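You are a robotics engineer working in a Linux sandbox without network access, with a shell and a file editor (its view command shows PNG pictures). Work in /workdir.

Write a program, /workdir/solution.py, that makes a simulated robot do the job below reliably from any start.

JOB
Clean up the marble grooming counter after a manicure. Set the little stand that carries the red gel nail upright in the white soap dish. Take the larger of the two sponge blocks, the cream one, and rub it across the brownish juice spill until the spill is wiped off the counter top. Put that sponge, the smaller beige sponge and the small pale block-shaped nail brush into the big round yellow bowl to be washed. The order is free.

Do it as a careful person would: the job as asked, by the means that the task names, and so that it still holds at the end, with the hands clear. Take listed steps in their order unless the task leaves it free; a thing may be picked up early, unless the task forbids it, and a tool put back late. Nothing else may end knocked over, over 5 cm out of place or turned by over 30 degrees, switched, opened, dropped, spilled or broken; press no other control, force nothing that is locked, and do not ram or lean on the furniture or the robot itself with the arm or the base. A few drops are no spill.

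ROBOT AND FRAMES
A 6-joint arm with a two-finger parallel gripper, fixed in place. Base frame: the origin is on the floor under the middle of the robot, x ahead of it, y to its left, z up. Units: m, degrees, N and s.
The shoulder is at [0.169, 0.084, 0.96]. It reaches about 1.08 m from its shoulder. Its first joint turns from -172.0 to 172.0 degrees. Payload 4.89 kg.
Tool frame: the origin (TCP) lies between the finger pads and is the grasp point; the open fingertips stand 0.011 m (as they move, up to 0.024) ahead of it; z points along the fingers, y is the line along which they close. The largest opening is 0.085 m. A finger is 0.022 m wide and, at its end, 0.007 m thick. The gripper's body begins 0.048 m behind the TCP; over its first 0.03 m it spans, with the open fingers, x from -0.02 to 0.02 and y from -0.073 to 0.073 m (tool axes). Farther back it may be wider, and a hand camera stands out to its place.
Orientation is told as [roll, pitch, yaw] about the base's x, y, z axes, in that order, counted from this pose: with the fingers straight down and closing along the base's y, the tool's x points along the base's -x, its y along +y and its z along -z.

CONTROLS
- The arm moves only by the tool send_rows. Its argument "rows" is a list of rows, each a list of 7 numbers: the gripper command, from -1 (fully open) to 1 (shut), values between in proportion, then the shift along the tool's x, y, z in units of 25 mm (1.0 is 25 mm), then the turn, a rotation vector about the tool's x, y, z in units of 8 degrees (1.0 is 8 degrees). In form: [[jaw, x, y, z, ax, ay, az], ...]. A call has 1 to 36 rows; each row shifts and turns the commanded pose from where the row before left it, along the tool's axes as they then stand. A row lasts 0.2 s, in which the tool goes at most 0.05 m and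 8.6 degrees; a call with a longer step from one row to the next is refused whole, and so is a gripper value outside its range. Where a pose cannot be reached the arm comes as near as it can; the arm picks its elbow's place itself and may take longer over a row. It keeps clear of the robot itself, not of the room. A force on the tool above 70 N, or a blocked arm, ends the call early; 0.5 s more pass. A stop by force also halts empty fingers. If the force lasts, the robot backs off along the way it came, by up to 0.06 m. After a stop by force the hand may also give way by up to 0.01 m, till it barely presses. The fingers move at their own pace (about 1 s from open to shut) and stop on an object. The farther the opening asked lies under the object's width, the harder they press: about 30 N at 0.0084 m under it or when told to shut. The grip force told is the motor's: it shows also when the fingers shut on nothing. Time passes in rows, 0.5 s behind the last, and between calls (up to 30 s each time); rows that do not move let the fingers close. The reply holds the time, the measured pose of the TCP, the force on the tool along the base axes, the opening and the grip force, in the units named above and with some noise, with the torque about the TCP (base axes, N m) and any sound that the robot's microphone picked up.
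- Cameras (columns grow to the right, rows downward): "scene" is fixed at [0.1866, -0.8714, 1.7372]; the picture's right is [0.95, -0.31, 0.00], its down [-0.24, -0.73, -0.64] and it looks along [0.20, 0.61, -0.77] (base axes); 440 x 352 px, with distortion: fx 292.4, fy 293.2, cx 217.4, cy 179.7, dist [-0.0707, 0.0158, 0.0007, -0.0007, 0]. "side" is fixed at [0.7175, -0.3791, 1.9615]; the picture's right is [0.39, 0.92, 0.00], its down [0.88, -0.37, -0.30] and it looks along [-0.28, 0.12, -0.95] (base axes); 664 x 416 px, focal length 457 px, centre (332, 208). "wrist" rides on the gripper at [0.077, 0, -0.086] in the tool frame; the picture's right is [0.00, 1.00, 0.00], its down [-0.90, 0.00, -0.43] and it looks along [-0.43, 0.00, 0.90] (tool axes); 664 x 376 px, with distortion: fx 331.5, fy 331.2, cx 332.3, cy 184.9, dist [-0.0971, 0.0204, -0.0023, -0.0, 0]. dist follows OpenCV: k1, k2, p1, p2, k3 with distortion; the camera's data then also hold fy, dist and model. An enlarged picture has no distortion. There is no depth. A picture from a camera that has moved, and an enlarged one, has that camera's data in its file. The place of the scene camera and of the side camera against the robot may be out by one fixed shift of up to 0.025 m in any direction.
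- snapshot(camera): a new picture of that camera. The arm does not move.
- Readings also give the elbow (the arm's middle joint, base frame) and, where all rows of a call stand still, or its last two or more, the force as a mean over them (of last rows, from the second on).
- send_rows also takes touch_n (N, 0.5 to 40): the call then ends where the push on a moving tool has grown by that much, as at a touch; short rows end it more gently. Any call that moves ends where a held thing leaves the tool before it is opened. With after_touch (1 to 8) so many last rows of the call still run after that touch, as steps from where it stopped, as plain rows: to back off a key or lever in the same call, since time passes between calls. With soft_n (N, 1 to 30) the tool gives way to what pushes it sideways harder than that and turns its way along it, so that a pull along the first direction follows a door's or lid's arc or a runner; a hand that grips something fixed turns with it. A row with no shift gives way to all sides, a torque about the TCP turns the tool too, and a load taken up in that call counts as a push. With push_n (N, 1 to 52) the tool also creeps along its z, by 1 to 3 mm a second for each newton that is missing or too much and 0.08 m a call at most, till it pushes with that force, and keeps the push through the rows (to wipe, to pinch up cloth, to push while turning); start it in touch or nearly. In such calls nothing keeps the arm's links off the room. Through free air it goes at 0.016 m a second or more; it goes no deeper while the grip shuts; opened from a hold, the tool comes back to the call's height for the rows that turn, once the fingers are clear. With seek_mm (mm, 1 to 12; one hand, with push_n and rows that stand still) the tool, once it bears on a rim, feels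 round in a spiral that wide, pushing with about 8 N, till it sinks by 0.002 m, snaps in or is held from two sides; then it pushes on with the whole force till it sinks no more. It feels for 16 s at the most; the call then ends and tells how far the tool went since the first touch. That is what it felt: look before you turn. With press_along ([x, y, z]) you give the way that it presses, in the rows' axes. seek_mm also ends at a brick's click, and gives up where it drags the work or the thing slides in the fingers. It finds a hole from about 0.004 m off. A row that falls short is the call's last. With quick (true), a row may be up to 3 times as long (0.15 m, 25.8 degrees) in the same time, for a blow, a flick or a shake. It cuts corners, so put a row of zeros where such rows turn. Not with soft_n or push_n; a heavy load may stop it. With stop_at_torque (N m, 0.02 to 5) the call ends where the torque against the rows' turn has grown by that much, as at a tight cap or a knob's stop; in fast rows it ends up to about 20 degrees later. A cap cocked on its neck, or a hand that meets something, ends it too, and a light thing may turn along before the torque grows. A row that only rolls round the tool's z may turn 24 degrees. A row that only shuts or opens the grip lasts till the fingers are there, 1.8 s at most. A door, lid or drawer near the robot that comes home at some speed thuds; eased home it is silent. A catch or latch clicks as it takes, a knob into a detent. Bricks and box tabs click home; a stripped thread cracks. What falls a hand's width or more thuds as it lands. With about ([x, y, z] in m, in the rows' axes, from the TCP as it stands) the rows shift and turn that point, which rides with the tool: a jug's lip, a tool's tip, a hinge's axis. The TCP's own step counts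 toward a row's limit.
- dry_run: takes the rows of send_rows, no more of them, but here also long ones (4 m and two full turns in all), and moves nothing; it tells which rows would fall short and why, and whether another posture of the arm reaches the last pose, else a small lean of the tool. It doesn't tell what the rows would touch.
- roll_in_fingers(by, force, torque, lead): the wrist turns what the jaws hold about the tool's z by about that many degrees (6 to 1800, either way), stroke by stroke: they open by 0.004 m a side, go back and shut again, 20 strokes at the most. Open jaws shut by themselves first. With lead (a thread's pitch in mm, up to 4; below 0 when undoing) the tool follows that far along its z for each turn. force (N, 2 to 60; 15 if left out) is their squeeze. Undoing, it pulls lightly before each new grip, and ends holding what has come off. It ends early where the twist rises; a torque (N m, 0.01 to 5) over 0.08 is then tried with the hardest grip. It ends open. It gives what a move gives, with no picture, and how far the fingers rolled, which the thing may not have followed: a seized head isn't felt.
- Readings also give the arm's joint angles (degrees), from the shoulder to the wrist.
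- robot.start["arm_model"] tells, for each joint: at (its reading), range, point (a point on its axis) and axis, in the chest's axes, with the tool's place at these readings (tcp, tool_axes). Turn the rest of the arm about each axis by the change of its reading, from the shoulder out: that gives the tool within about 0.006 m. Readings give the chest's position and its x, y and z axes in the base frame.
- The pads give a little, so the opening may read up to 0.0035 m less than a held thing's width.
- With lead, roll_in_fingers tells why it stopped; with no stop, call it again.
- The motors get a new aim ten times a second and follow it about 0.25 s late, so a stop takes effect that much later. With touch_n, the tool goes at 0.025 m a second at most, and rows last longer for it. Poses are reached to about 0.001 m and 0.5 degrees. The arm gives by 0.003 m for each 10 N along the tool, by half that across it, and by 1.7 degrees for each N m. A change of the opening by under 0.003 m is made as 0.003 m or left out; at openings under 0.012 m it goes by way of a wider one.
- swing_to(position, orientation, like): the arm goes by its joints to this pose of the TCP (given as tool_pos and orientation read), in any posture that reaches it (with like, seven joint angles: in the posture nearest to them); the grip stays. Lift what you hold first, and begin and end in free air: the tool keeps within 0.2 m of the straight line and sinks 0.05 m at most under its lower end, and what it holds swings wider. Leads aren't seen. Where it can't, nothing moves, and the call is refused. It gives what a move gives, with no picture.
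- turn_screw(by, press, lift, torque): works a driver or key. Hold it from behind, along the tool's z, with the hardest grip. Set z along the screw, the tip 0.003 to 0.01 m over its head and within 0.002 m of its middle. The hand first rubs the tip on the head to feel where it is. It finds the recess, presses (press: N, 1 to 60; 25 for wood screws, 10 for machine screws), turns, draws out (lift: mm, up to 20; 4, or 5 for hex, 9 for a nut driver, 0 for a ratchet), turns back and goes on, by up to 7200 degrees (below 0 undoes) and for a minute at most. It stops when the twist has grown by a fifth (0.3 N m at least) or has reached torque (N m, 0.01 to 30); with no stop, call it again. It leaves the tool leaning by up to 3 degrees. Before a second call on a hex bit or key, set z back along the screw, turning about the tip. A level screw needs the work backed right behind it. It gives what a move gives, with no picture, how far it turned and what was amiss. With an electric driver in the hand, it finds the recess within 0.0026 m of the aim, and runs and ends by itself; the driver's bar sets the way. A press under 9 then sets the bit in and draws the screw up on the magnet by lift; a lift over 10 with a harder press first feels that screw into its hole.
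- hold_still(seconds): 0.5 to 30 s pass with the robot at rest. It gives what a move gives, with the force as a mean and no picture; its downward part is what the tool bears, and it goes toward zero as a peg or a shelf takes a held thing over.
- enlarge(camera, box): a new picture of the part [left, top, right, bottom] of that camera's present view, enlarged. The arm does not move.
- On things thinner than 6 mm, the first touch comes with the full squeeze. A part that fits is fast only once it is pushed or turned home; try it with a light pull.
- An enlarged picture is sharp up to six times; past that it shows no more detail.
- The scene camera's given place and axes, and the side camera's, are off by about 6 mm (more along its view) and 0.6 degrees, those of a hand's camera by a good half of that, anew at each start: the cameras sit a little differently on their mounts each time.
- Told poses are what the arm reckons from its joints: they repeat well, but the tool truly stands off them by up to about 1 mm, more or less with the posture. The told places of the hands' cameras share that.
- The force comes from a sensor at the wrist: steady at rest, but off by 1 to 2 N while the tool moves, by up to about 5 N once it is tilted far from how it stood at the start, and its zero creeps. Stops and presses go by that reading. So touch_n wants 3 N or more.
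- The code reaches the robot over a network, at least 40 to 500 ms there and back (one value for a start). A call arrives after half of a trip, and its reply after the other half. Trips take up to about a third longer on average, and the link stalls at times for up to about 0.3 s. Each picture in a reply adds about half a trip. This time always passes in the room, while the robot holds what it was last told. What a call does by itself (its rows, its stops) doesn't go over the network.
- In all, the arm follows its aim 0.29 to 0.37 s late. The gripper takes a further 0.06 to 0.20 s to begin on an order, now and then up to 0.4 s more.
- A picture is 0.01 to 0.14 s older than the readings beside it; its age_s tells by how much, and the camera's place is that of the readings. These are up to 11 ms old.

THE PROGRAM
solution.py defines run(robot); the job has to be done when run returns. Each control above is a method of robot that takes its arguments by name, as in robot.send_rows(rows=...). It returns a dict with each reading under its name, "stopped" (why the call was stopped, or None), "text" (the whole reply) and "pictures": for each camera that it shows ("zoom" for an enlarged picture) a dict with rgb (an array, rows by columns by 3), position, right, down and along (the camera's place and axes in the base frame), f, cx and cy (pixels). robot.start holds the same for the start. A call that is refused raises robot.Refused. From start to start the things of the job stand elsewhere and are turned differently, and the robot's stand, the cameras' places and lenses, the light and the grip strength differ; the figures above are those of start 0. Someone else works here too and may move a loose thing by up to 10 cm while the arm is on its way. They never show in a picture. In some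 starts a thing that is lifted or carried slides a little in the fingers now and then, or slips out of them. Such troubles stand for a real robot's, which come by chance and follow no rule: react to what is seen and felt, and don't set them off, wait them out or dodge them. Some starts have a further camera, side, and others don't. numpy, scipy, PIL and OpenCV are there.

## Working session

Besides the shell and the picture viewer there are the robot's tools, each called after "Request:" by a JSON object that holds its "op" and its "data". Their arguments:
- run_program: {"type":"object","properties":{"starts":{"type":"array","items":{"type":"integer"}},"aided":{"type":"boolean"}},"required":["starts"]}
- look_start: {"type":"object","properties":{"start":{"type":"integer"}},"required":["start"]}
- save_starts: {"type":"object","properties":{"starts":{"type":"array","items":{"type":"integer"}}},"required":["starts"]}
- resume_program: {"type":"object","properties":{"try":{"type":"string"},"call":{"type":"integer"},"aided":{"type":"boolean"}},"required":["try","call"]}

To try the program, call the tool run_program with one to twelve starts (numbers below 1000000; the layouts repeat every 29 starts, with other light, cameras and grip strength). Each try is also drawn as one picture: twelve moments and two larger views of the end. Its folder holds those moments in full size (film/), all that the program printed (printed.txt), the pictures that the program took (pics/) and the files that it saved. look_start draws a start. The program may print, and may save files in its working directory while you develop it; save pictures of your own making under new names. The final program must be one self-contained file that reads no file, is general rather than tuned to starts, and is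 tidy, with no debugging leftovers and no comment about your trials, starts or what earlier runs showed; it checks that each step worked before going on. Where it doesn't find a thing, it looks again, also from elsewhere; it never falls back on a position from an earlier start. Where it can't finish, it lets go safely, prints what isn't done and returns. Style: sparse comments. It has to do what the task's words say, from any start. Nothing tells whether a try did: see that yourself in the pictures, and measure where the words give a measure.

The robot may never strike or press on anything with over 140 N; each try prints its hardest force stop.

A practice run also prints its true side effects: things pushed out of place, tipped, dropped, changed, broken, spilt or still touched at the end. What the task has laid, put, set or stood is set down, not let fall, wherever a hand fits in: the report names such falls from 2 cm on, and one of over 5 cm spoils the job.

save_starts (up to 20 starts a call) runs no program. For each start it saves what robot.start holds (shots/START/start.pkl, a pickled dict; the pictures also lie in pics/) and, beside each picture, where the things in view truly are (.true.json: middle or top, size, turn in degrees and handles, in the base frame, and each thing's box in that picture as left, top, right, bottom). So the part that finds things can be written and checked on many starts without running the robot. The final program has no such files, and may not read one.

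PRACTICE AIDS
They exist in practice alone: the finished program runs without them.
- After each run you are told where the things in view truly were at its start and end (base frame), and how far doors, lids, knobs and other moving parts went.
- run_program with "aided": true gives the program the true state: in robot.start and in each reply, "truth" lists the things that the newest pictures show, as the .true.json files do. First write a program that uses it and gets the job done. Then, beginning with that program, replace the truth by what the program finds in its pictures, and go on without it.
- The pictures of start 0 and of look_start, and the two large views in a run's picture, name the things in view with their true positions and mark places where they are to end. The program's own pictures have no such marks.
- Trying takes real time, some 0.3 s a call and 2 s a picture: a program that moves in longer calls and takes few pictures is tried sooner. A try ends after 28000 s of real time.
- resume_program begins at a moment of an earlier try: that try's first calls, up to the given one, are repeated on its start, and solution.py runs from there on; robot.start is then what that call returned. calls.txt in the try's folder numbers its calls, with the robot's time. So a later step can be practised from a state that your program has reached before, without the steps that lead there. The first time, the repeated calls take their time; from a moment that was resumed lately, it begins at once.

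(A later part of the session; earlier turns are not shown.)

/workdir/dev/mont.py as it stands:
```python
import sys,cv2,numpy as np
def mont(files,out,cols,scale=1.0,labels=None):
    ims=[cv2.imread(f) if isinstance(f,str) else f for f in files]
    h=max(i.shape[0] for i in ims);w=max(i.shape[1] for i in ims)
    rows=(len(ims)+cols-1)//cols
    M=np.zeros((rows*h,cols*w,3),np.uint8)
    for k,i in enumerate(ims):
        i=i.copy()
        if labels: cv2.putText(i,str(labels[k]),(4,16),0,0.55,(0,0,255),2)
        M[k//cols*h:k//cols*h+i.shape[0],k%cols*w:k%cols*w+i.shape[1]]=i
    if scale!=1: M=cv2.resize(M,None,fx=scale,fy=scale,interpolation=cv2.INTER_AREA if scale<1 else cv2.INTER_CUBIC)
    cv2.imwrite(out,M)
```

Request:
{"op": "run_program", "data": {"starts": [0,2,4,5,7,8,9,10,12,14,16,18], "aided": true}}

```text
start 0: the program ran to its end; ended at 42 s after 34 calls; force stops 0; side effects: none; picture: runs/005_start0/film.png
truly, at the start (base frame, m): gel nail stand middle [0.803, -0.247, 0.856], turned 171.0 degrees; soap dish top [0.233, -0.559, 0.845], turned -45.0 degrees; face sponge middle [0.53, -0.742, 0.855]; spinbowl top [0.75, -0.113, 0.844], turned -45.0 degrees; makeup sponge middle [0.495, -0.354, 0.854]; nail brush middle [0.41, -0.348, 0.846], turned -126.0 degrees
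truly, at the end (base frame, m): gel nail stand middle [0.803, -0.247, 0.856], turned 171.0 degrees; soap dish top [0.233, -0.559, 0.845], turned -45.0 degrees; face sponge middle [0.53, -0.742, 0.855]; spinbowl top [0.75, -0.113, 0.844], turned -45.0 degrees; makeup sponge middle [0.495, -0.354, 0.854]; nail brush middle [0.41, -0.348, 0.846], turned -126.0 degrees; demister switch middle [0.59, -0.774, 1.125], turned to -0.0 degrees (shut 0.0, open 50.0); flosser wand middle [0.541, -0.569, 1.056], turned -135.0 degrees; flosser hose middle [0.518, -0.647, 0.918]; hair serum dispenser middle [0.45, -0.874, 1.349], turned -149.0 degrees; water flosser plug middle [0.642, -0.755, 0.97], turned -135.0 degrees; hair dryer middle [0.254, -0.727, 0.882], turned 175.0 degrees; water flosser middle [0.608, -0.594, 0.929], turned -135.0 degrees; third brown hair serum pump middle [0.446, -0.867, 1.429], slid to -0.0 (shut 0.0, open 0.013); flosser dial middle [0.559, -0.545, 0.89], turned to 0.0 degrees (shut 0.0, open 180.0); water flosser cord middle [0.634, -0.719, 0.869]
truly, parts that move: hair dryer switch turns from 0 (shut) to 50 (open) degrees: -0 at the start, -0 to -0 on the way, -0 at the end; demister switch turns from 0 (shut) to 50 (open) degrees: -0 at the start, -0 to -0 on the way, -0 at the end; flosser dial turns from 0 (shut) to 180 (open) degrees: 0 at the start, 0 to 0 on the way, 0 at the end; third brown hair serum pump slides from 0 (shut) to 13 (open) mm: -0 at the start, -0 to -0 on the way, -0 at the end; nail lamp button slides from 0 (shut) to 3 (open) mm: -0 at the start, -0 to -0 on the way, -0 at the end; towel warmer dial turns from 0 (shut) to 180 (open) degrees: 0 at the start, 0 to 0 on the way, 0 at the end; roller heater lid turns from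 0 (shut) to 105 (open) degrees: -0 at the start, -0 to -0 on the way, -0 at the end; roller heater switch turns from 0 (shut) to 50 (open) degrees: -0 at the start, -0 to -0 on the way, -0 at the end
short [ 0.42627194 -0.62305055  1.21193562] [ 0.4208 -0.6197  1.2106] None
short [ 0.7934684  -0.29994356  1.18700131] [ 0.5756 -0.4334  1.1816] None
short [ 0.86772588 -0.17688255  1.174     ] [ 0.6426 -0.3717  1.1788] None

start 2: the program ran to its end; ended at 50 s after 34 calls; force stops 0; side effects: none; picture: runs/005_start2/film.png
truly, at the start (base frame, m): gel nail stand middle [0.77, -0.016, 0.856], turned 28.0 degrees; soap dish top [0.269, -0.594, 0.845], turned -45.0 degrees; face sponge middle [0.566, -0.778, 0.855]; spinbowl top [0.785, -0.148, 0.844], turned -45.0 degrees; makeup sponge middle [0.53, -0.389, 0.854]; nail brush middle [0.584, -0.48, 0.846], turned -165.0 degrees
truly, at the end (base frame, m): gel nail stand middle [0.77, -0.016, 0.856], turned 28.0 degrees; soap dish top [0.269, -0.594, 0.845], turned -45.0 degrees; face sponge middle [0.566, -0.778, 0.855]; spinbowl top [0.785, -0.148, 0.844], turned -45.0 degrees; makeup sponge middle [0.53, -0.389, 0.854]; nail brush middle [0.584, -0.48, 0.846], turned -165.0 degrees; flosser wand middle [0.577, -0.604, 1.056], turned -135.0 degrees; demister switch middle [0.626, -0.809, 1.125], turned to -0.0 degrees (shut 0.0, open 50.0); flosser hose middle [0.554, -0.682, 0.918]; hair dryer middle [0.29, -0.762, 0.882], turned 175.0 degrees; water flosser plug middle [0.678, -0.79, 0.97], turned -135.0 degrees; water flosser middle [0.644, -0.629, 0.929], turned -135.0 degrees; flosser dial middle [0.595, -0.58, 0.89], turned to 0.0 degrees (shut 0.0, open 180.0); hair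 dryer switch middle [0.245, -0.796, 0.882], turned to -0.0 degrees (shut 0.0, open 50.0); soap dish middle [0.269, -0.594, 0.863], turned -45.0 degrees; water flosser cord middle [0.67, -0.754, 0.869]
truly, parts that move: hair dryer switch turns from 0 (shut) to 50 (open) degrees: -0 at the start, -0 to -0 on the way, -0 at the end; demister switch turns from 0 (shut) to 50 (open) degrees: -0 at the start, -0 to -0 on the way, -0 at the end; flosser dial turns from 0 (shut) to 180 (open) degrees: 0 at the start, 0 to 0 on the way, 0 at the end; nail lamp button slides from 0 (shut) to 3 (open) mm: -0 at the start, -0 to -0 on the way, -0 at the end; towel warmer dial turns from 0 (shut) to 180 (open) degrees: 0 at the start, 0 to 0 on the way, 0 at the end; roller heater lid turns from 0 (shut) to 105 (open) degrees: -0 at the start, -0 to -0 on the way, -0 at the end; roller heater switch turns from 0 (shut) to 50 (open) degrees: -0 at the start, -0 to -0 on the way, -0 at the end; wax warmer dial turns from 0 (shut) to 180 (open) degrees: 0 at the start, 0 to 0 on the way, 0 at the end
short [ 0.46127194 -0.65805055  1.21193562] [ 0.4155 -0.6351  1.2088] None
short [ 0.610946   -0.46952465  1.18141748] [ 0.4554 -0.5992  1.2023] None
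short [ 0.8284684  -0.33494356  1.18700131] [ 0.5171 -0.5536  1.1985] None
short [ 0.90272588 -0.21188255  1.174     ] [ 0.701  -0.3876  1.1852] None
short [ 0.46864784 -0.74256671  1.147     ] [ 0.4403 -0.7194  1.1346] None

start 4: the program ran to its end; ended at 48 s after 34 calls; force stops 0; side effects: none; picture: runs/005_start4/film.png
truly, at the start (base frame, m): gel nail stand middle [0.65, -0.004, 0.856], turned 175.0 degrees; soap dish top [0.234, -0.488, 0.845], turned -45.0 degrees; face sponge middle [0.531, -0.672, 0.855]; spinbowl top [0.754, -0.044, 0.844], turned -45.0 degrees; makeup sponge middle [0.495, -0.283, 0.854]; nail brush middle [0.395, -0.274, 0.846], turned 151.0 degrees; soap dish middle [0.234, -0.488, 0.863], turned -45.0 degrees
truly, at the end (base frame, m): gel nail stand middle [0.65, -0.004, 0.856], turned 175.0 degrees; soap dish top [0.234, -0.488, 0.845], turned -45.0 degrees; face sponge middle [0.531, -0.672, 0.855]; spinbowl top [0.754, -0.044, 0.844], turned -45.0 degrees; makeup sponge middle [0.495, -0.283, 0.854]; nail brush middle [0.395, -0.274, 0.846], turned 151.0 degrees; demister switch middle [0.591, -0.703, 1.125], turned to -0.0 degrees (shut 0.0, open 50.0); flosser wand middle [0.541, -0.498, 1.056], turned -135.0 degrees; flosser hose middle [0.519, -0.576, 0.918]; water flosser plug middle [0.642, -0.684, 0.97], turned -135.0 degrees; hair dryer middle [0.254, -0.656, 0.882], turned 175.0 degrees; water flosser middle [0.608, -0.523, 0.929], turned -135.0 degrees; flosser dial middle [0.559, -0.474, 0.89], turned to 0.0 degrees (shut 0.0, open 180.0); water flosser cord middle [0.635, -0.648, 0.869]; hair dryer switch middle [0.21, -0.69, 0.882], turned to -0.0 degrees (shut 0.0, open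 50.0); soap dish middle [0.234, -0.488, 0.863], turned -45.0 degrees
truly, parts that move: hair dryer switch turns from 0 (shut) to 50 (open) degrees: -0 at the start, -0 to -0 on the way, -0 at the end; demister switch turns from 0 (shut) to 50 (open) degrees: -0 at the start, -0 to -0 on the way, -0 at the end; flosser dial turns from 0 (shut) to 180 (open) degrees: 0 at the start, 0 to 0 on the way, 0 at the end; nail lamp button slides from 0 (shut) to 3 (open) mm: -0 at the start, -0 to -0 on the way, -0 at the end; roller heater lid turns from 0 (shut) to 105 (open) degrees: -0 at the start, -0 to -0 on the way, -0 at the end; roller heater switch turns from 0 (shut) to 50 (open) degrees: -0 at the start, -0 to -0 on the way, -0 at the end; wax warmer dial turns from 0 (shut) to 180 (open) degrees: 0 at the start, 0 to 0 on the way, 0 at the end; wax warmer lid turns from 0 (shut) to 105 (open) degrees: -0 at the start, -0 to -0 on the way, -0 at the end
short [ 0.7579684  -0.26444356  1.18700131] [ 0.7086 -0.294   1.1852] None

start 5: the program ran to its end; ended at 49 s after 34 calls; force stops 0; side effects: none; picture: runs/005_start5/film.png
truly, at the start (base frame, m): gel nail stand middle [0.877, -0.048, 0.856], turned 105.0 degrees; soap dish top [0.269, -0.453, 0.845], turned -45.0 degrees; face sponge middle [0.566, -0.636, 0.855]; spinbowl top [0.785, -0.007, 0.844], turned -45.0 degrees; makeup sponge middle [0.53, -0.248, 0.854]; nail brush middle [0.552, -0.339, 0.846], turned -66.0 degrees; flosser wand middle [0.576, -0.463, 1.056], turned -135.0 degrees; soap dish middle [0.269, -0.453, 0.863], turned -45.0 degrees; flosser dial middle [0.594, -0.439, 0.89], turned to 0.0 degrees (shut 0.0, open 180.0); flosser hose middle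 [0.554, -0.541, 0.918]; water flosser middle [0.643, -0.488, 0.929], turned -135.0 degrees
truly, at the end (base frame, m): gel nail stand middle [0.877, -0.048, 0.856], turned 105.0 degrees; soap dish top [0.269, -0.453, 0.845], turned -45.0 degrees; face sponge middle [0.566, -0.636, 0.855]; spinbowl top [0.785, -0.007, 0.844], turned -45.0 degrees; makeup sponge middle [0.53, -0.248, 0.854]; nail brush middle [0.552, -0.339, 0.846], turned -66.0 degrees; demister switch middle [0.626, -0.668, 1.125], turned to -0.0 degrees (shut 0.0, open 50.0); flosser wand middle [0.576, -0.463, 1.056], turned -135.0 degrees; flosser hose middle [0.554, -0.541, 0.918]; hair serum dispenser middle [0.485, -0.767, 1.349], turned -149.0 degrees; water flosser plug middle [0.677, -0.649, 0.97], turned -135.0 degrees; hair dryer middle [0.289, -0.621, 0.882], turned 175.0 degrees; water flosser middle [0.643, -0.488, 0.929], turned -135.0 degrees; skin toner bottle middle [0.444, -0.833, 1.374], turned -143.0 degrees; third brown hair serum pump middle [0.481, -0.761, 1.429], slid to -0.0 (shut 0.0, open 0.013); flosser dial middle [0.594, -0.439, 0.89], turned to 0.0 degrees (shut 0.0, open 180.0)
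truly, parts that move: flosser dial turns from 0 (shut) to 180 (open) degrees: 0 at the start, 0 to 0 on the way, 0 at the end; hair dryer switch turns from 0 (shut) to 50 (open) degrees: -0 at the start, -0 to -0 on the way, -0 at the end; third brown hair serum pump slides from 0 (shut) to 13 (open) mm: -0 at the start, -0 to -0 on the way, -0 at the end; demister switch turns from 0 (shut) to 50 (open) degrees: -0 at the start, -0 to -0 on the way, -0 at the end; nail lamp button slides from 0 (shut) to 3 (open) mm: -0 at the start, -0 to -0 on the way, -0 at the end; roller heater lid turns from 0 (shut) to 105 (open) degrees: -0 at the start, -0 to -0 on the way, -0 at the end; roller heater switch turns from 0 (shut) to 50 (open) degrees: -0 at the start, -0 to -0 on the way, -0 at the end; curlers drawer slides from 0 (shut) to 343 (open) mm: 0 at the start, 0 to 0 on the way, 0 at the end
short [ 0.7579684  -0.26444356  1.18700131] [ 0.709  -0.2949  1.186 ] None

start 7: the program ran to its end; ended at 41 s after 34 calls; force stops 0; side effects: none; picture: runs/005_start7/film.png
truly, at the start (base frame, m): gel nail stand middle [0.629, -0.338, 0.856], turned 108.0 degrees; soap dish top [0.304, -0.488, 0.845], turned -45.0 degrees; face sponge middle [0.601, -0.672, 0.855]; spinbowl top [0.82, -0.042, 0.844], turned -45.0 degrees; makeup sponge middle [0.566, -0.283, 0.854]; nail brush middle [0.489, -0.288, 0.846], turned 152.0 degrees
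truly, at the end (base frame, m): gel nail stand middle [0.629, -0.338, 0.856], turned 108.0 degrees; soap dish top [0.304, -0.488, 0.845], turned -45.0 degrees; face sponge middle [0.601, -0.672, 0.855]; spinbowl top [0.82, -0.042, 0.844], turned -45.0 degrees; makeup sponge middle [0.566, -0.283, 0.854]; nail brush middle [0.489, -0.288, 0.846], turned 152.0 degrees; demister switch middle [0.661, -0.703, 1.125], turned to -0.0 degrees (shut 0.0, open 50.0); flosser wand middle [0.612, -0.498, 1.056], turned -135.0 degrees; flosser hose middle [0.589, -0.576, 0.918]; hair serum dispenser middle [0.521, -0.803, 1.349], turned -149.0 degrees; water flosser plug middle [0.713, -0.684, 0.97], turned -135.0 degrees; hair dryer middle [0.325, -0.656, 0.882], turned 175.0 degrees; water flosser middle [0.679, -0.523, 0.929], turned -135.0 degrees; third brown hair serum pump middle [0.517, -0.796, 1.429], slid to -0.0 (shut 0.0, open 0.013); flosser dial middle [0.63, -0.474, 0.89], turned to 0.0 degrees (shut 0.0, open 180.0); water flosser cord middle [0.705, -0.648, 0.869]
truly, parts that move: hair dryer switch turns from 0 (shut) to 50 (open) degrees: -0 at the start, -0 to -0 on the way, -0 at the end; third brown hair serum pump slides from 0 (shut) to 13 (open) mm: -0 at the start, -0 to -0 on the way, -0 at the end; demister switch turns from 0 (shut) to 50 (open) degrees: -0 at the start, -0 to -0 on the way, -0 at the end; flosser dial turns from 0 (shut) to 180 (open) degrees: 0 at the start, 0 to 0 on the way, 0 at the end; nail lamp button slides from 0 (shut) to 3 (open) mm: -0 at the start, -0 to -0 on the way, -0 at the end; roller heater switch turns from 0 (shut) to 50 (open) degrees: -0 at the start, -0 to -0 on the way, -0 at the end; roller heater lid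 turns from 0 (shut) to 105 (open) degrees: -0 at the start, -0 to -0 on the way, -0 at the end; towel warmer dial turns from 0 (shut) to 180 (open) degrees: 0 at the start, 0 to 0 on the way, 0 at the end
short [ 0.42627194 -0.62305055  1.21193562] [ 0.4202 -0.6195  1.2107] None
short [ 0.7934684  -0.29994356  1.18700131] [ 0.5818 -0.4274  1.1818] None
short [ 0.86772588 -0.17688255  1.174     ] [ 0.6553 -0.3602  1.1785] None

start 8: the program ran to its end; ended at 50 s after 34 calls; force stops 0; side effects: none; picture: runs/005_start8/film.png
truly, at the start (base frame, m): gel nail stand middle [0.608, -0.136, 0.856], turned -4.0 degrees; soap dish top [0.198, -0.453, 0.845], turned -45.0 degrees; face sponge middle [0.495, -0.636, 0.855]; spinbowl top [0.703, 0.009, 0.844], turned -47.0 degrees; makeup sponge middle [0.46, -0.248, 0.854]; nail brush middle [0.736, -0.097, 0.846], turned 106.0 degrees
truly, at the end (base frame, m): gel nail stand middle [0.608, -0.136, 0.856], turned -4.0 degrees; soap dish top [0.198, -0.453, 0.845], turned -45.0 degrees; face sponge middle [0.495, -0.636, 0.855]; spinbowl top [0.703, 0.009, 0.844], turned -47.0 degrees; makeup sponge middle [0.46, -0.248, 0.854]; nail brush middle [0.736, -0.097, 0.846], turned 106.0 degrees; demister switch middle [0.555, -0.668, 1.125], turned to -0.0 degrees (shut 0.0, open 50.0); flosser wand middle [0.506, -0.463, 1.056], turned -135.0 degrees; flosser hose middle [0.483, -0.541, 0.918]; hair serum dispenser middle [0.414, -0.767, 1.349], turned -149.0 degrees; water flosser plug middle [0.607, -0.649, 0.97], turned -135.0 degrees; hair dryer middle [0.219, -0.621, 0.882], turned 175.0 degrees; water flosser middle [0.573, -0.488, 0.929], turned -135.0 degrees; flosser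 dial middle [0.524, -0.439, 0.89], turned to 0.0 degrees (shut 0.0, open 180.0); water flosser cord middle [0.599, -0.613, 0.869]; hair dryer switch middle [0.174, -0.655, 0.882], turned to -0.0 degrees (shut 0.0, open 50.0)
truly, parts that move: hair dryer switch turns from 0 (shut) to 50 (open) degrees: -0 at the start, -0 to -0 on the way, -0 at the end; demister switch turns from 0 (shut) to 50 (open) degrees: -0 at the start, -0 to -0 on the way, -0 at the end; flosser dial turns from 0 (shut) to 180 (open) degrees: 0 at the start, 0 to 0 on the way, 0 at the end; nail lamp button slides from 0 (shut) to 3 (open) mm: -0 at the start, -0 to -0 on the way, -0 at the end; roller heater lid turns from 0 (shut) to 105 (open) degrees: -0 at the start, -0 to -0 on the way, -0 at the end; roller heater switch turns from 0 (shut) to 50 (open) degrees: -0 at the start, -0 to -0 on the way, -0 at the end; towel warmer dial turns from 0 (shut) to 180 (open) degrees: 0 at the start, 0 to 0 on the way, 0 at the end; wax warmer dial turns from 0 (shut) to 180 (open) degrees: 0 at the start, 0 to 0 on the way, 0 at the end

start 9: the program ran to its end; ended at 45 s after 34 calls; force stops 0; side effects: none; picture: runs/005_start9/film.png
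truly, at the start (base frame, m): gel nail stand middle [0.692, -0.054, 0.856], turned -95.0 degrees; soap dish top [0.269, -0.452, 0.845], turned -45.0 degrees; face sponge middle [0.566, -0.636, 0.855]; spinbowl top [0.792, -0.002, 0.844], turned -45.0 degrees; makeup sponge middle [0.53, -0.247, 0.854]; nail brush middle [0.578, -0.416, 0.846], turned 20.0 degrees; flosser wand middle [0.577, -0.463, 1.056], turned -135.0 degrees; soap dish middle [0.269, -0.452, 0.863], turned -45.0 degrees
truly, at the end (base frame, m): gel nail stand middle [0.692, -0.054, 0.856], turned -95.0 degrees; soap dish top [0.269, -0.452, 0.845], turned -45.0 degrees; face sponge middle [0.566, -0.636, 0.855]; spinbowl top [0.792, -0.002, 0.844], turned -45.0 degrees; makeup sponge middle [0.53, -0.247, 0.854]; nail brush middle [0.578, -0.416, 0.846], turned 20.0 degrees; demister switch middle [0.626, -0.668, 1.125], turned to -0.0 degrees (shut 0.0, open 50.0); flosser wand middle [0.577, -0.463, 1.056], turned -135.0 degrees; flosser hose middle [0.554, -0.54, 0.918]; water flosser plug middle [0.678, -0.649, 0.97], turned -135.0 degrees; hair dryer middle [0.289, -0.621, 0.882], turned 175.0 degrees; water flosser middle [0.644, -0.488, 0.929], turned -135.0 degrees; flosser dial middle [0.595, -0.439, 0.89], turned to 0.0 degrees (shut 0.0, open 180.0); water flosser cord middle [0.67, -0.613, 0.869]; hair dryer switch middle [0.245, -0.655, 0.882], turned to -0.0 degrees (shut 0.0, open 50.0); soap dish middle [0.269, -0.452, 0.863], turned -45.0 degrees
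truly, parts that move: hair dryer switch turns from 0 (shut) to 50 (open) degrees: -0 at the start, -0 to -0 on the way, -0 at the end; demister switch turns from 0 (shut) to 50 (open) degrees: -0 at the start, -0 to -0 on the way, -0 at the end; flosser dial turns from 0 (shut) to 180 (open) degrees: 0 at the start, 0 to 0 on the way, 0 at the end; nail lamp button slides from 0 (shut) to 3 (open) mm: -0 at the start, -0 to -0 on the way, -0 at the end; roller heater lid turns from 0 (shut) to 105 (open) degrees: -0 at the start, -0 to -0 on the way, -0 at the end; roller heater switch turns from 0 (shut) to 50 (open) degrees: -0 at the start, -0 to -0 on the way, -0 at the end; curlers drawer slides from 0 (shut) to 343 (open) mm: 0 at the start, 0 to 0 on the way, 0 at the end
short [ 0.7574684  -0.26394356  1.18700131] [ 0.7155 -0.2877  1.1849] None

start 10: the program ran to its end; ended at 52 s after 34 calls; force stops 0; side effects: none; picture: runs/005_start10/film.png
truly, at the start (base frame, m): gel nail stand middle [0.759, -0.096, 0.856], turned -79.0 degrees; soap dish top [0.198, -0.452, 0.845], turned -45.0 degrees; face sponge middle [0.495, -0.636, 0.855]; spinbowl top [0.714, -0.007, 0.844], turned -45.0 degrees; makeup sponge middle [0.46, -0.247, 0.854]; nail brush middle [0.413, -0.307, 0.846], turned -149.0 degrees; gel nail stand middle [0.523, -0.141, 0.856], turned -123.0 degrees
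truly, at the end (base frame, m): gel nail stand middle [0.759, -0.096, 0.856], turned -79.0 degrees; soap dish top [0.198, -0.452, 0.845], turned -45.0 degrees; face sponge middle [0.495, -0.636, 0.855]; spinbowl top [0.714, -0.007, 0.844], turned -45.0 degrees; makeup sponge middle [0.46, -0.247, 0.854]; nail brush middle [0.413, -0.307, 0.846], turned -149.0 degrees; flosser wand middle [0.506, -0.463, 1.056], turned -135.0 degrees; flosser hose middle [0.483, -0.54, 0.918]; water flosser plug middle [0.607, -0.649, 0.97], turned -135.0 degrees; hair dryer middle [0.219, -0.621, 0.882], turned 175.0 degrees; water flosser middle [0.573, -0.488, 0.929], turned -135.0 degrees; flosser dial middle [0.524, -0.439, 0.89], turned to 0.0 degrees (shut 0.0, open 180.0); water flosser cord middle [0.599, -0.613, 0.869]; hair dryer switch middle [0.175, -0.655, 0.882], turned to -0.0 degrees (shut 0.0, open 50.0); soap dish middle [0.198, -0.452, 0.863], turned -45.0 degrees; hair dryer cord middle [0.21, -0.842, 0.855]
truly, parts that move: hair dryer switch turns from 0 (shut) to 50 (open) degrees: -0 at the start, -0 to -0 on the way, -0 at the end; demister switch turns from 0 (shut) to 50 (open) degrees: -0 at the start, -0 to -0 on the way, -0 at the end; flosser dial turns from 0 (shut) to 180 (open) degrees: 0 at the start, 0 to 0 on the way, 0 at the end; nail lamp button slides from 0 (shut) to 3 (open) mm: -0 at the start, -0 to -0 on the way, -0 at the end; roller heater lid turns from 0 (shut) to 105 (open) degrees: -0 at the start, -0 to -0 on the way, -0 at the end; roller heater switch turns from 0 (shut) to 50 (open) degrees: -0 at the start, -0 to -0 on the way, -0 at the end; wax warmer dial turns from 0 (shut) to 180 (open) degrees: 0 at the start, 0 to 0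 on the way, 0 at the end; wax warmer lid turns from 0 (shut) to 105 (open) degrees: -0 at the start, -0 to -0 on the way, -0 at the end

start 12: the program ran to its end; ended at 44 s after 34 calls; force stops 0; side effects: none; picture: runs/005_start12/film.png
truly, at the start (base frame, m): gel nail stand middle [0.756, -0.041, 0.856], turned -37.0 degrees; soap dish top [0.375, -0.488, 0.845], turned -45.0 degrees; face sponge middle [0.672, -0.672, 0.855]; spinbowl top [0.891, -0.042, 0.844], turned -45.0 degrees; makeup sponge middle [0.637, -0.283, 0.854]; nail brush middle [0.702, -0.424, 0.846], turned -73.0 degrees; flosser wand middle [0.683, -0.498, 1.056], turned -135.0 degrees; gel nail stand middle [0.7, -0.176, 0.856], turned -123.0 degrees; flosser dial middle [0.701, -0.474, 0.89], turned to 0.0 degrees (shut 0.0, open 180.0)
truly, at the end (base frame, m): gel nail stand middle [0.756, -0.041, 0.856], turned -37.0 degrees; soap dish top [0.375, -0.488, 0.845], turned -45.0 degrees; face sponge middle [0.672, -0.672, 0.855]; spinbowl top [0.891, -0.042, 0.844], turned -45.0 degrees; makeup sponge middle [0.637, -0.283, 0.854]; nail brush middle [0.702, -0.424, 0.846], turned -73.0 degrees; demister switch middle [0.732, -0.703, 1.125], turned to -0.0 degrees (shut 0.0, open 50.0); flosser wand middle [0.683, -0.498, 1.056], turned -135.0 degrees; flosser hose middle [0.66, -0.576, 0.918]; water flosser plug middle [0.784, -0.684, 0.97], turned -135.0 degrees; hair dryer middle [0.396, -0.656, 0.882], turned 175.0 degrees; water flosser middle [0.75, -0.523, 0.929], turned -135.0 degrees; flosser dial middle [0.701, -0.474, 0.89], turned to 0.0 degrees (shut 0.0, open 180.0); hair dryer switch middle [0.351, -0.69, 0.882], turned to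 -0.0 degrees (shut 0.0, open 50.0); water flosser cord middle [0.776, -0.648, 0.869]; soap dish middle [0.375, -0.488, 0.863], turned -45.0 degrees
truly, parts that move: flosser dial turns from 0 (shut) to 180 (open) degrees: 0 at the start, 0 to 0 on the way, 0 at the end; hair dryer switch turns from 0 (shut) to 50 (open) degrees: -0 at the start, -0 to -0 on the way, -0 at the end; demister switch turns from 0 (shut) to 50 (open) degrees: -0 at the start, -0 to -0 on the way, -0 at the end; nail lamp button slides from 0 (shut) to 3 (open) mm: -0 at the start, -0 to -0 on the way, -0 at the end; roller heater switch turns from 0 (shut) to 50 (open) degrees: -0 at the start, -0 to -0 on the way, -0 at the end; roller heater lid turns from 0 (shut) to 105 (open) degrees: -0 at the start, -0 to -0 on the way, -0 at the end; curlers drawer slides from 0 (shut) to 343 (open) mm: 0 at the start, 0 to 0 on the way, 0 at the end
short [ 0.46177194 -0.65855055  1.21193562] [ 0.4168 -0.6349  1.2079] None
short [ 0.611446   -0.47002465  1.18141748] [ 0.4555 -0.5996  1.2016] None
short [ 0.8289684  -0.33544356  1.18700131] [ 0.5174 -0.5536  1.1973] None
short [ 0.90322588 -0.21238255  1.174     ] [ 0.6963 -0.3936  1.1855] None
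short [ 0.57464784 -0.63656671  1.147     ] [ 0.5689 -0.6296  1.1441] None

start 14: the program ran to its end; ended at 52 s after 34 calls; force stops 0; side effects: none; picture: runs/005_start14/film.png
truly, at the start (base frame, m): gel nail stand middle [0.434, -0.192, 0.856], turned -9.0 degrees; soap dish top [0.198, -0.452, 0.845], turned -45.0 degrees; face sponge middle [0.495, -0.636, 0.855]; spinbowl top [0.714, -0.007, 0.844], turned -45.0 degrees; makeup sponge middle [0.46, -0.247, 0.854]; nail brush middle [0.484, -0.438, 0.846], turned 135.0 degrees; gel nail stand middle [0.523, -0.141, 0.856], turned -123.0 degrees; nail lamp button middle [0.679, -0.297, 0.932], slid to -0.0 (shut 0.0, open 0.003); drip bowl middle [0.714, -0.007, 0.884], turned -45.0 degrees; nail lamp middle [0.693, -0.268, 0.884], turned -135.0 degrees; flosser wand middle [0.506, -0.463, 1.056], turned -135.0 degrees
truly, at the end (base frame, m): gel nail stand middle [0.434, -0.192, 0.856], turned -9.0 degrees; soap dish top [0.198, -0.452, 0.845], turned -45.0 degrees; face sponge middle [0.495, -0.636, 0.855]; spinbowl top [0.714, -0.007, 0.844], turned -45.0 degrees; makeup sponge middle [0.46, -0.247, 0.854]; nail brush middle [0.484, -0.438, 0.846], turned 135.0 degrees; flosser wand middle [0.506, -0.463, 1.056], turned -135.0 degrees; flosser hose middle [0.483, -0.54, 0.918]; water flosser plug middle [0.607, -0.649, 0.97], turned -135.0 degrees; hair dryer middle [0.219, -0.621, 0.882], turned 175.0 degrees; water flosser middle [0.573, -0.488, 0.929], turned -135.0 degrees; flosser dial middle [0.524, -0.439, 0.89], turned to 0.0 degrees (shut 0.0, open 180.0); water flosser cord middle [0.599, -0.613, 0.869]; hair dryer switch middle [0.175, -0.655,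 0.882], turned to -0.0 degrees (shut 0.0, open 50.0); soap dish middle [0.198, -0.452, 0.863], turned -45.0 degrees; hair dryer cord middle [0.21, -0.842, 0.855]
truly, parts that move: nail lamp button slides from 0 (shut) to 3 (open) mm: -0 at the start, -0 to -0 on the way, -0 at the end; hair dryer switch turns from 0 (shut) to 50 (open) degrees: -0 at the start, -0 to -0 on the way, -0 at the end; demister switch turns from 0 (shut) to 50 (open) degrees: -0 at the start, -0 to -0 on the way, -0 at the end; flosser dial turns from 0 (shut) to 180 (open) degrees: 0 at the start, 0 to 0 on the way, 0 at the end; roller heater lid turns from 0 (shut) to 105 (open) degrees: -0 at the start, -0 to -0 on the way, -0 at the end; roller heater switch turns from 0 (shut) to 50 (open) degrees: -0 at the start, -0 to -0 on the way, -0 at the end; wax warmer dial turns from 0 (shut) to 180 (open) degrees: 0 at the start, 0 to 0 on the way, 0 at the end; wax warmer lid turns from 0 (shut) to 105 (open) degrees: -0 at the start, -0 to -0 on the way, -0 at the end

start 16: the program ran to its end; ended at 48 s after 34 calls; force stops 0; side effects: none; picture: runs/005_start16/film.png
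truly, at the start (base frame, m): gel nail stand middle [0.551, -0.143, 0.856], turned 17.0 degrees; soap dish top [0.198, -0.523, 0.845], turned -45.0 degrees; face sponge middle [0.495, -0.707, 0.855]; spinbowl top [0.714, -0.077, 0.844], turned -45.0 degrees; makeup sponge middle [0.46, -0.318, 0.854]; nail brush middle [0.526, -0.457, 0.846], turned -178.0 degrees; flosser wand middle [0.506, -0.534, 1.056], turned -135.0 degrees; nail lamp button middle [0.679, -0.367, 0.932], slid to -0.0 (shut 0.0, open 0.003); gel nail stand middle [0.523, -0.212, 0.856], turned -123.0 degrees; nail lamp middle [0.693, -0.339, 0.884], turned -135.0 degrees; flosser dial middle [0.524, -0.509, 0.89], turned to 0.0 degrees (shut 0.0, open 180.0); water flosser middle [0.573, -0.558, 0.929], turned -135.0 degrees
truly, at the end (base frame, m): gel nail stand middle [0.551, -0.143, 0.856], turned 17.0 degrees; soap dish top [0.198, -0.523, 0.845], turned -45.0 degrees; face sponge middle [0.495, -0.707, 0.855]; spinbowl top [0.714, -0.077, 0.844], turned -45.0 degrees; makeup sponge middle [0.46, -0.318, 0.854]; nail brush middle [0.526, -0.457, 0.846], turned -178.0 degrees; demister switch middle [0.555, -0.739, 1.125], turned to -0.0 degrees (shut 0.0, open 50.0); flosser wand middle [0.506, -0.534, 1.056], turned -135.0 degrees; flosser hose middle [0.483, -0.611, 0.918]; hair serum dispenser middle [0.415, -0.838, 1.349], turned -149.0 degrees; water flosser plug middle [0.607, -0.72, 0.97], turned -135.0 degrees; hair dryer middle [0.219, -0.691, 0.882], turned 175.0 degrees; water flosser middle [0.573, -0.558, 0.929], turned -135.0 degrees; flosser dial middle [0.524, -0.509, 0.89], turned to 0.0 degrees (shut 0.0, open 180.0); water flosser cord middle [0.599, -0.684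, 0.869]; hair dryer switch middle [0.175, -0.726, 0.882], turned to -0.0 degrees (shut 0.0, open 50.0)
truly, parts that move: nail lamp button slides from 0 (shut) to 3 (open) mm: -0 at the start, -0 to -0 on the way, -0 at the end; flosser dial turns from 0 (shut) to 180 (open) degrees: 0 at the start, 0 to 0 on the way, 0 at the end; hair dryer switch turns from 0 (shut) to 50 (open) degrees: -0 at the start, -0 to -0 on the way, -0 at the end; demister switch turns from 0 (shut) to 50 (open) degrees: -0 at the start, -0 to -0 on the way, -0 at the end; roller heater lid turns from 0 (shut) to 105 (open) degrees: -0 at the start, -0 to -0 on the way, -0 at the end; roller heater switch turns from 0 (shut) to 50 (open) degrees: -0 at the start, -0 to -0 on the way, -0 at the end; towel warmer dial turns from 0 (shut) to 180 (open) degrees: 0 at the start, 0 to 0 on the way, 0 at the end; wax warmer dial turns from 0 (shut) to 180 (open) degrees: 0 at the start, 0 to 0 on the way, 0 at the end
short [ 0.7579684  -0.26444356  1.18700131] [ 0.7088 -0.2937  1.1838] None

start 18: the program ran to its end; ended at 46 s after 34 calls; force stops 0; side effects: none; picture: runs/005_start18/film.png
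truly, at the start (base frame, m): gel nail stand middle [0.538, -0.114, 0.856], turned -3.0 degrees; soap dish top [0.127, -0.452, 0.845], turned -45.0 degrees; face sponge middle [0.425, -0.636, 0.855]; spinbowl top [0.643, -0.007, 0.844], turned -45.0 degrees; makeup sponge middle [0.389, -0.247, 0.854]; nail brush middle [0.422, -0.362, 0.846], turned -73.0 degrees; flosser wand middle [0.435, -0.463, 1.056], turned -135.0 degrees; soap dish middle [0.127, -0.452, 0.863], turned -45.0 degrees
truly, at the end (base frame, m): gel nail stand middle [0.538, -0.114, 0.856], turned -3.0 degrees; soap dish top [0.127, -0.452, 0.845], turned -45.0 degrees; face sponge middle [0.425, -0.636, 0.855]; spinbowl top [0.643, -0.007, 0.844], turned -45.0 degrees; makeup sponge middle [0.389, -0.247, 0.854]; nail brush middle [0.422, -0.362, 0.846], turned -73.0 degrees; demister switch middle [0.485, -0.668, 1.125], turned to -0.0 degrees (shut 0.0, open 50.0); flosser wand middle [0.435, -0.463, 1.056], turned -135.0 degrees; flosser hose middle [0.413, -0.54, 0.918]; water flosser plug middle [0.536, -0.649, 0.97], turned -135.0 degrees; hair dryer middle [0.148, -0.621, 0.882], turned 175.0 degrees; water flosser middle [0.502, -0.488, 0.929], turned -135.0 degrees; flosser dial middle [0.453, -0.439, 0.89], turned to 0.0 degrees (shut 0.0, open 180.0); water flosser cord middle [0.529, -0.613, 0.869]; hair dryer switch middle [0.104, -0.655, 0.882], turned to -0.0 degrees (shut 0.0, open 50.0); soap dish middle [0.127, -0.452, 0.863], turned -45.0 degrees
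truly, parts that move: hair dryer switch turns from 0 (shut) to 50 (open) degrees: -0 at the start, -0 to -0 on the way, -0 at the end; demister switch turns from 0 (shut) to 50 (open) degrees: -0 at the start, -0 to -0 on the way, -0 at the end; flosser dial turns from 0 (shut) to 180 (open) degrees: 0 at the start, 0 to 0 on the way, 0 at the end; nail lamp button slides from 0 (shut) to 3 (open) mm: -0 at the start, -0 to -0 on the way, -0 at the end; roller heater lid turns from 0 (shut) to 105 (open) degrees: -0 at the start, -0 to -0 on the way, -0 at the end; roller heater switch turns from 0 (shut) to 50 (open) degrees: -0 at the start, -0 to -0 on the way, -0 at the end; wax warmer dial turns from 0 (shut) to 180 (open) degrees: 0 at the start, 0 to 0 on the way, 0 at the end; wax warmer lid turns from 0 (shut) to 105 (open) degrees: -0 at the start, -0 to -0 on the way, -0 at the end
short [ 0.209  -0.3271  1.28  ] [ 0.2087 -0.3272  1.2713] None
short [ 0.209  -0.3271  1.28  ] [ 0.2087 -0.3272  1.2713] None
short [ 0.209  -0.3271  1.28  ] [ 0.2087 -0.3272  1.2712] None
```

```bash
cd /workdir && python3 -c "
import sys;sys.path.insert(0,'dev')
from mont import *; from cam import *; from base import *
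import glob
U=np.array([1,1,0])/2**.5; V=np.array([-1,1,0])/2**.5
seen={}
for d in glob.glob('runs/005_start*'):
    D=pickle.load(open(d+'/shots.pkl','rb'))
    ms=[t for t in D['things'] if t['name']=='makeup sponge'][0]['centre']
    e=np.array(ms)@V+0.125; u0=np.array(ms)@U
    for t in D['things']:
        c=np.array(t.get('centre',t.get('top')))
        k=t['name']+('' if 'centre' in t else ' top')
        if k not in seen: seen[k]=(round(c@U-u0,3),round(c@V-e,3),round(c[2]-.84,3),t.get('size'),t.get('yaw'))
for k,v in seen.items(): print(k,*v)
for s in (18,2):
  D=pickle.load(open(f'runs/005_start{s}/shots.pkl','rb'))
  for t,p,r in D['shots'][:10]: print(t,r['tool_pos'],r['joint angles'],r['elbow'])
print(D['shots'][8][2]['text'])
mont([p['rgb'][...,::-1] for t,p,_ in pickle.load(open('runs/005_start10/shots.pkl','rb'))['shots']],'dev/m1.png',4,scale=0.75)
"
```

```text
gel nail stand 0.307 -0.037 0.016 [0.034, 0.034, 0.032] 175.0
soap dish top -0.33 -0.085 0.005 [0.07, 0.05] -45.0
face sponge -0.25 -0.426 0.015 None None
spinbowl top 0.352 -0.139 0.004 [0.112, 0.112] -45.0
makeup sponge 0.0 -0.125 0.014 None None
nail brush -0.064 -0.048 0.006 [0.05, 0.024, 0.013] 151.0
soap dish -0.33 -0.085 0.023 [0.116, 0.09, 0.047] -45.0
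hair dryer switch -0.489 -0.211 0.042 None None
flosser wand -0.12 -0.31 0.216 [0.02, 0.078, 0.125] -135.0
hair dryer -0.434 -0.218 0.042 [0.202, 0.175, 0.084] 175.0
flosser hose -0.19 -0.349 0.078 None None
demister switch -0.229 -0.49 0.285 None None
hairbrush -0.579 -0.066 0.02 [0.234, 0.068, 0.04] -130.0
water flosser plug -0.18 -0.512 0.13 [0.036, 0.04, 0.043] -135.0
water flosser -0.09 -0.375 0.089 [0.11, 0.12, 0.178] -135.0
flosser dial -0.09 -0.305 0.05 None None
water flosser cord -0.159 -0.482 0.029 None None
nail lamp button 0.12 -0.315 0.092 None None
nail lamp plug 0.071 -0.512 0.13 [0.036, 0.04, 0.043] -135.0
nail lamp 0.15 -0.305 0.044 [0.2, 0.21, 0.089] -135.0
roller heater plug 0.351 -0.512 0.13 [0.036, 0.04, 0.043] -135.0
nail lamp cord 0.083 -0.473 0.028 None None
drip bowl 0.352 -0.139 0.044 [0.202, 0.197, 0.089] -45.0
roller heater lid 0.45 -0.375 0.094 None None
roller heater switch 0.391 -0.3 0.023 None None
roller heater 0.45 -0.365 0.03 [0.24, 0.11, 0.06] -135.0
heated roller 0.53 -0.165 0.031 [0.032, 0.03, 0.062] -45.0
roller heater cord 0.366 -0.478 0.029 None None
rinsing cup 0.701 -0.104 0.045 [0.07, 0.068, 0.09] -45.0
wax warmer dial 0.7 -0.265 0.052 None None
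wax warmer lid 0.7 -0.353 0.122 None None
curlers drawer 0.151 -0.194 -0.19 None None
hair serum dispenser -0.4 -0.461 0.509 [0.04, 0.04, 0.099] -149.0
third brown hair serum pump -0.397 -0.453 0.589 None None
towel warmer dial 0.68 -0.265 0.355 None None
wax warmer plug 0.61 -0.513 0.13 [0.036, 0.04, 0.043] -135.0
skin toner bottle -0.474 -0.478 0.534 [0.046, 0.046, 0.148] -143.0
face cleanser dispenser -0.564 -0.461 0.522 [0.05, 0.05, 0.124] -148.0
hair dryer cord -0.598 -0.368 0.015 None None
hair dryer plug -0.65 -0.513 0.13 [0.036, 0.04, 0.043] -135.0
pan [0.2087, -0.3272, 1.2713] [-87.5, -17.8, 0.0, 85.6, 67.9, 90.0, -62.5] [0.061, 0.13, 1.3652]
pan [0.2087, -0.3272, 1.2713] [-87.5, -17.8, 0.0, 85.6, 67.9, 90.0, -62.6] [0.061, 0.13, 1.3652]
pan [0.2087, -0.3272, 1.2712] [-87.5, -17.8, 0.0, 85.6, 67.9, 90.0, -62.6] [0.061, 0.13, 1.3652]
survey [0.1566, -0.4395, 1.2036] [-94.8, -7.8, 0.0, 88.3, 80.6, 90.2, -49.7] [0.072, 0.057, 1.381]
survey [0.3202, -0.516, 1.2127] [-77.3, 17.4, 0.0, 57.4, 64.5, 88.4, 7.1] [0.0951, -0.1222, 1.3661]
survey [0.4699, -0.3289, 1.1799] [-52.2, 16.7, 0.0, 62.3, 57.4, 92.8, -6.3] [0.14, -0.092, 1.367]
survey [0.6866, -0.1927, 1.1869] [-24.7, 30.5, 0.0, 43.1, 63.9, 101.4, -48.6] [0.2589, -0.0831, 1.3261]
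survey [0.761, -0.0702, 1.1738] [-16.7, 29.6, 0.0, 47.7, 77.2, 89.9, -121.9] [0.2629, -0.0539, 1.33]
survey [0.7293, 0.1183, 1.1023] [-4.6, 26.2, 0.0, 62.7, 83.7, 81.1, 60.0] [0.2471, -0.0079, 1.3409]
survey [0.4954, -0.0016, 1.1737] [-18.1, -10.3, 0.0, 94.9, 84.6, 90.0, 26.9] [-0.0101, 0.03, 1.378]
pan [0.3798, -0.0786, 1.2796] [-37.8, -21.2, 0.0, 86.2, 64.8, 90.1, 38.9] [-0.057, 0.0999, 1.356]
pan [0.38, -0.0786, 1.2796] [-37.8, -21.2, 0.0, 86.2, 64.9, 90.1, -26.1] [-0.057, 0.0999, 1.356]
pan [0.38, -0.0787, 1.2797] [-38.1, -21.5, 0.0, 86.4, 65.1, 89.6, -91.1] [-0.0581, 0.1009, 1.356]
survey [0.2986, -0.5818, 1.2057] [-79.9, 17.9, 0.0, 59.8, 77.9, 90.3, -35.0] [0.09, -0.128, 1.3639]
survey [0.4155, -0.6351, 1.2088] [-71.7, 49.2, 0.0, 6.1, 48.5, 89.2, 1.9] [0.168, -0.3029, 1.238]
survey [0.4554, -0.5992, 1.2023] [-67.4, 50.0, 0.0, 5.1, 45.5, 89.7, 0.4] [0.1909, -0.2979, 1.233]
survey [0.5171, -0.5536, 1.1985] [-60.5, 50.1, 0.0, 5.5, 45.8, 92.0, -7.7] [0.2261, -0.2799, 1.233]
survey [0.701, -0.3876, 1.1852] [-40.3, 53.6, 0.0, 1.7, 49.6, 93.6, -63.9] [0.3251, -0.216, 1.2121]
survey [0.8696, -0.0229, 1.1035] [-13.6, 60.6, 0.0, 1.5, 56.4, 82.0, 51.1] [0.4222, -0.0799, 1.1681]
survey [0.64, -0.1433, 1.1758] [-26.9, 12.8, 0.0, 70.8, 83.2, 90.0, 18.2] [0.147, -0.0361, 1.3741]
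t: 28.8
tool_pos: [0.8696, -0.0229, 1.1035]
orientation: [0.6, 9.8, -65.0]
contact_force: [0.0, 0.0, 0.4]
wrist_torque: [-0.02, 0.02, 0.02]
gripper_width: 0.0852
grasp_force: 0.0
joint angles: [-13.6, 60.6, 0.0, 1.5, 56.4, 82.0, 51.1]
elbow: [0.4222, -0.0799, 1.1681]
joints allow a turn about the tool's z of: [0.0, 0.0]
chest position: [-0.0, 0.0001, 0.96]
chest axes: [[1.0, 0.0001, 0.0001], [-0.0001, 1.0, 0.0], [-0.0001, 0.0, 1.0]]
```

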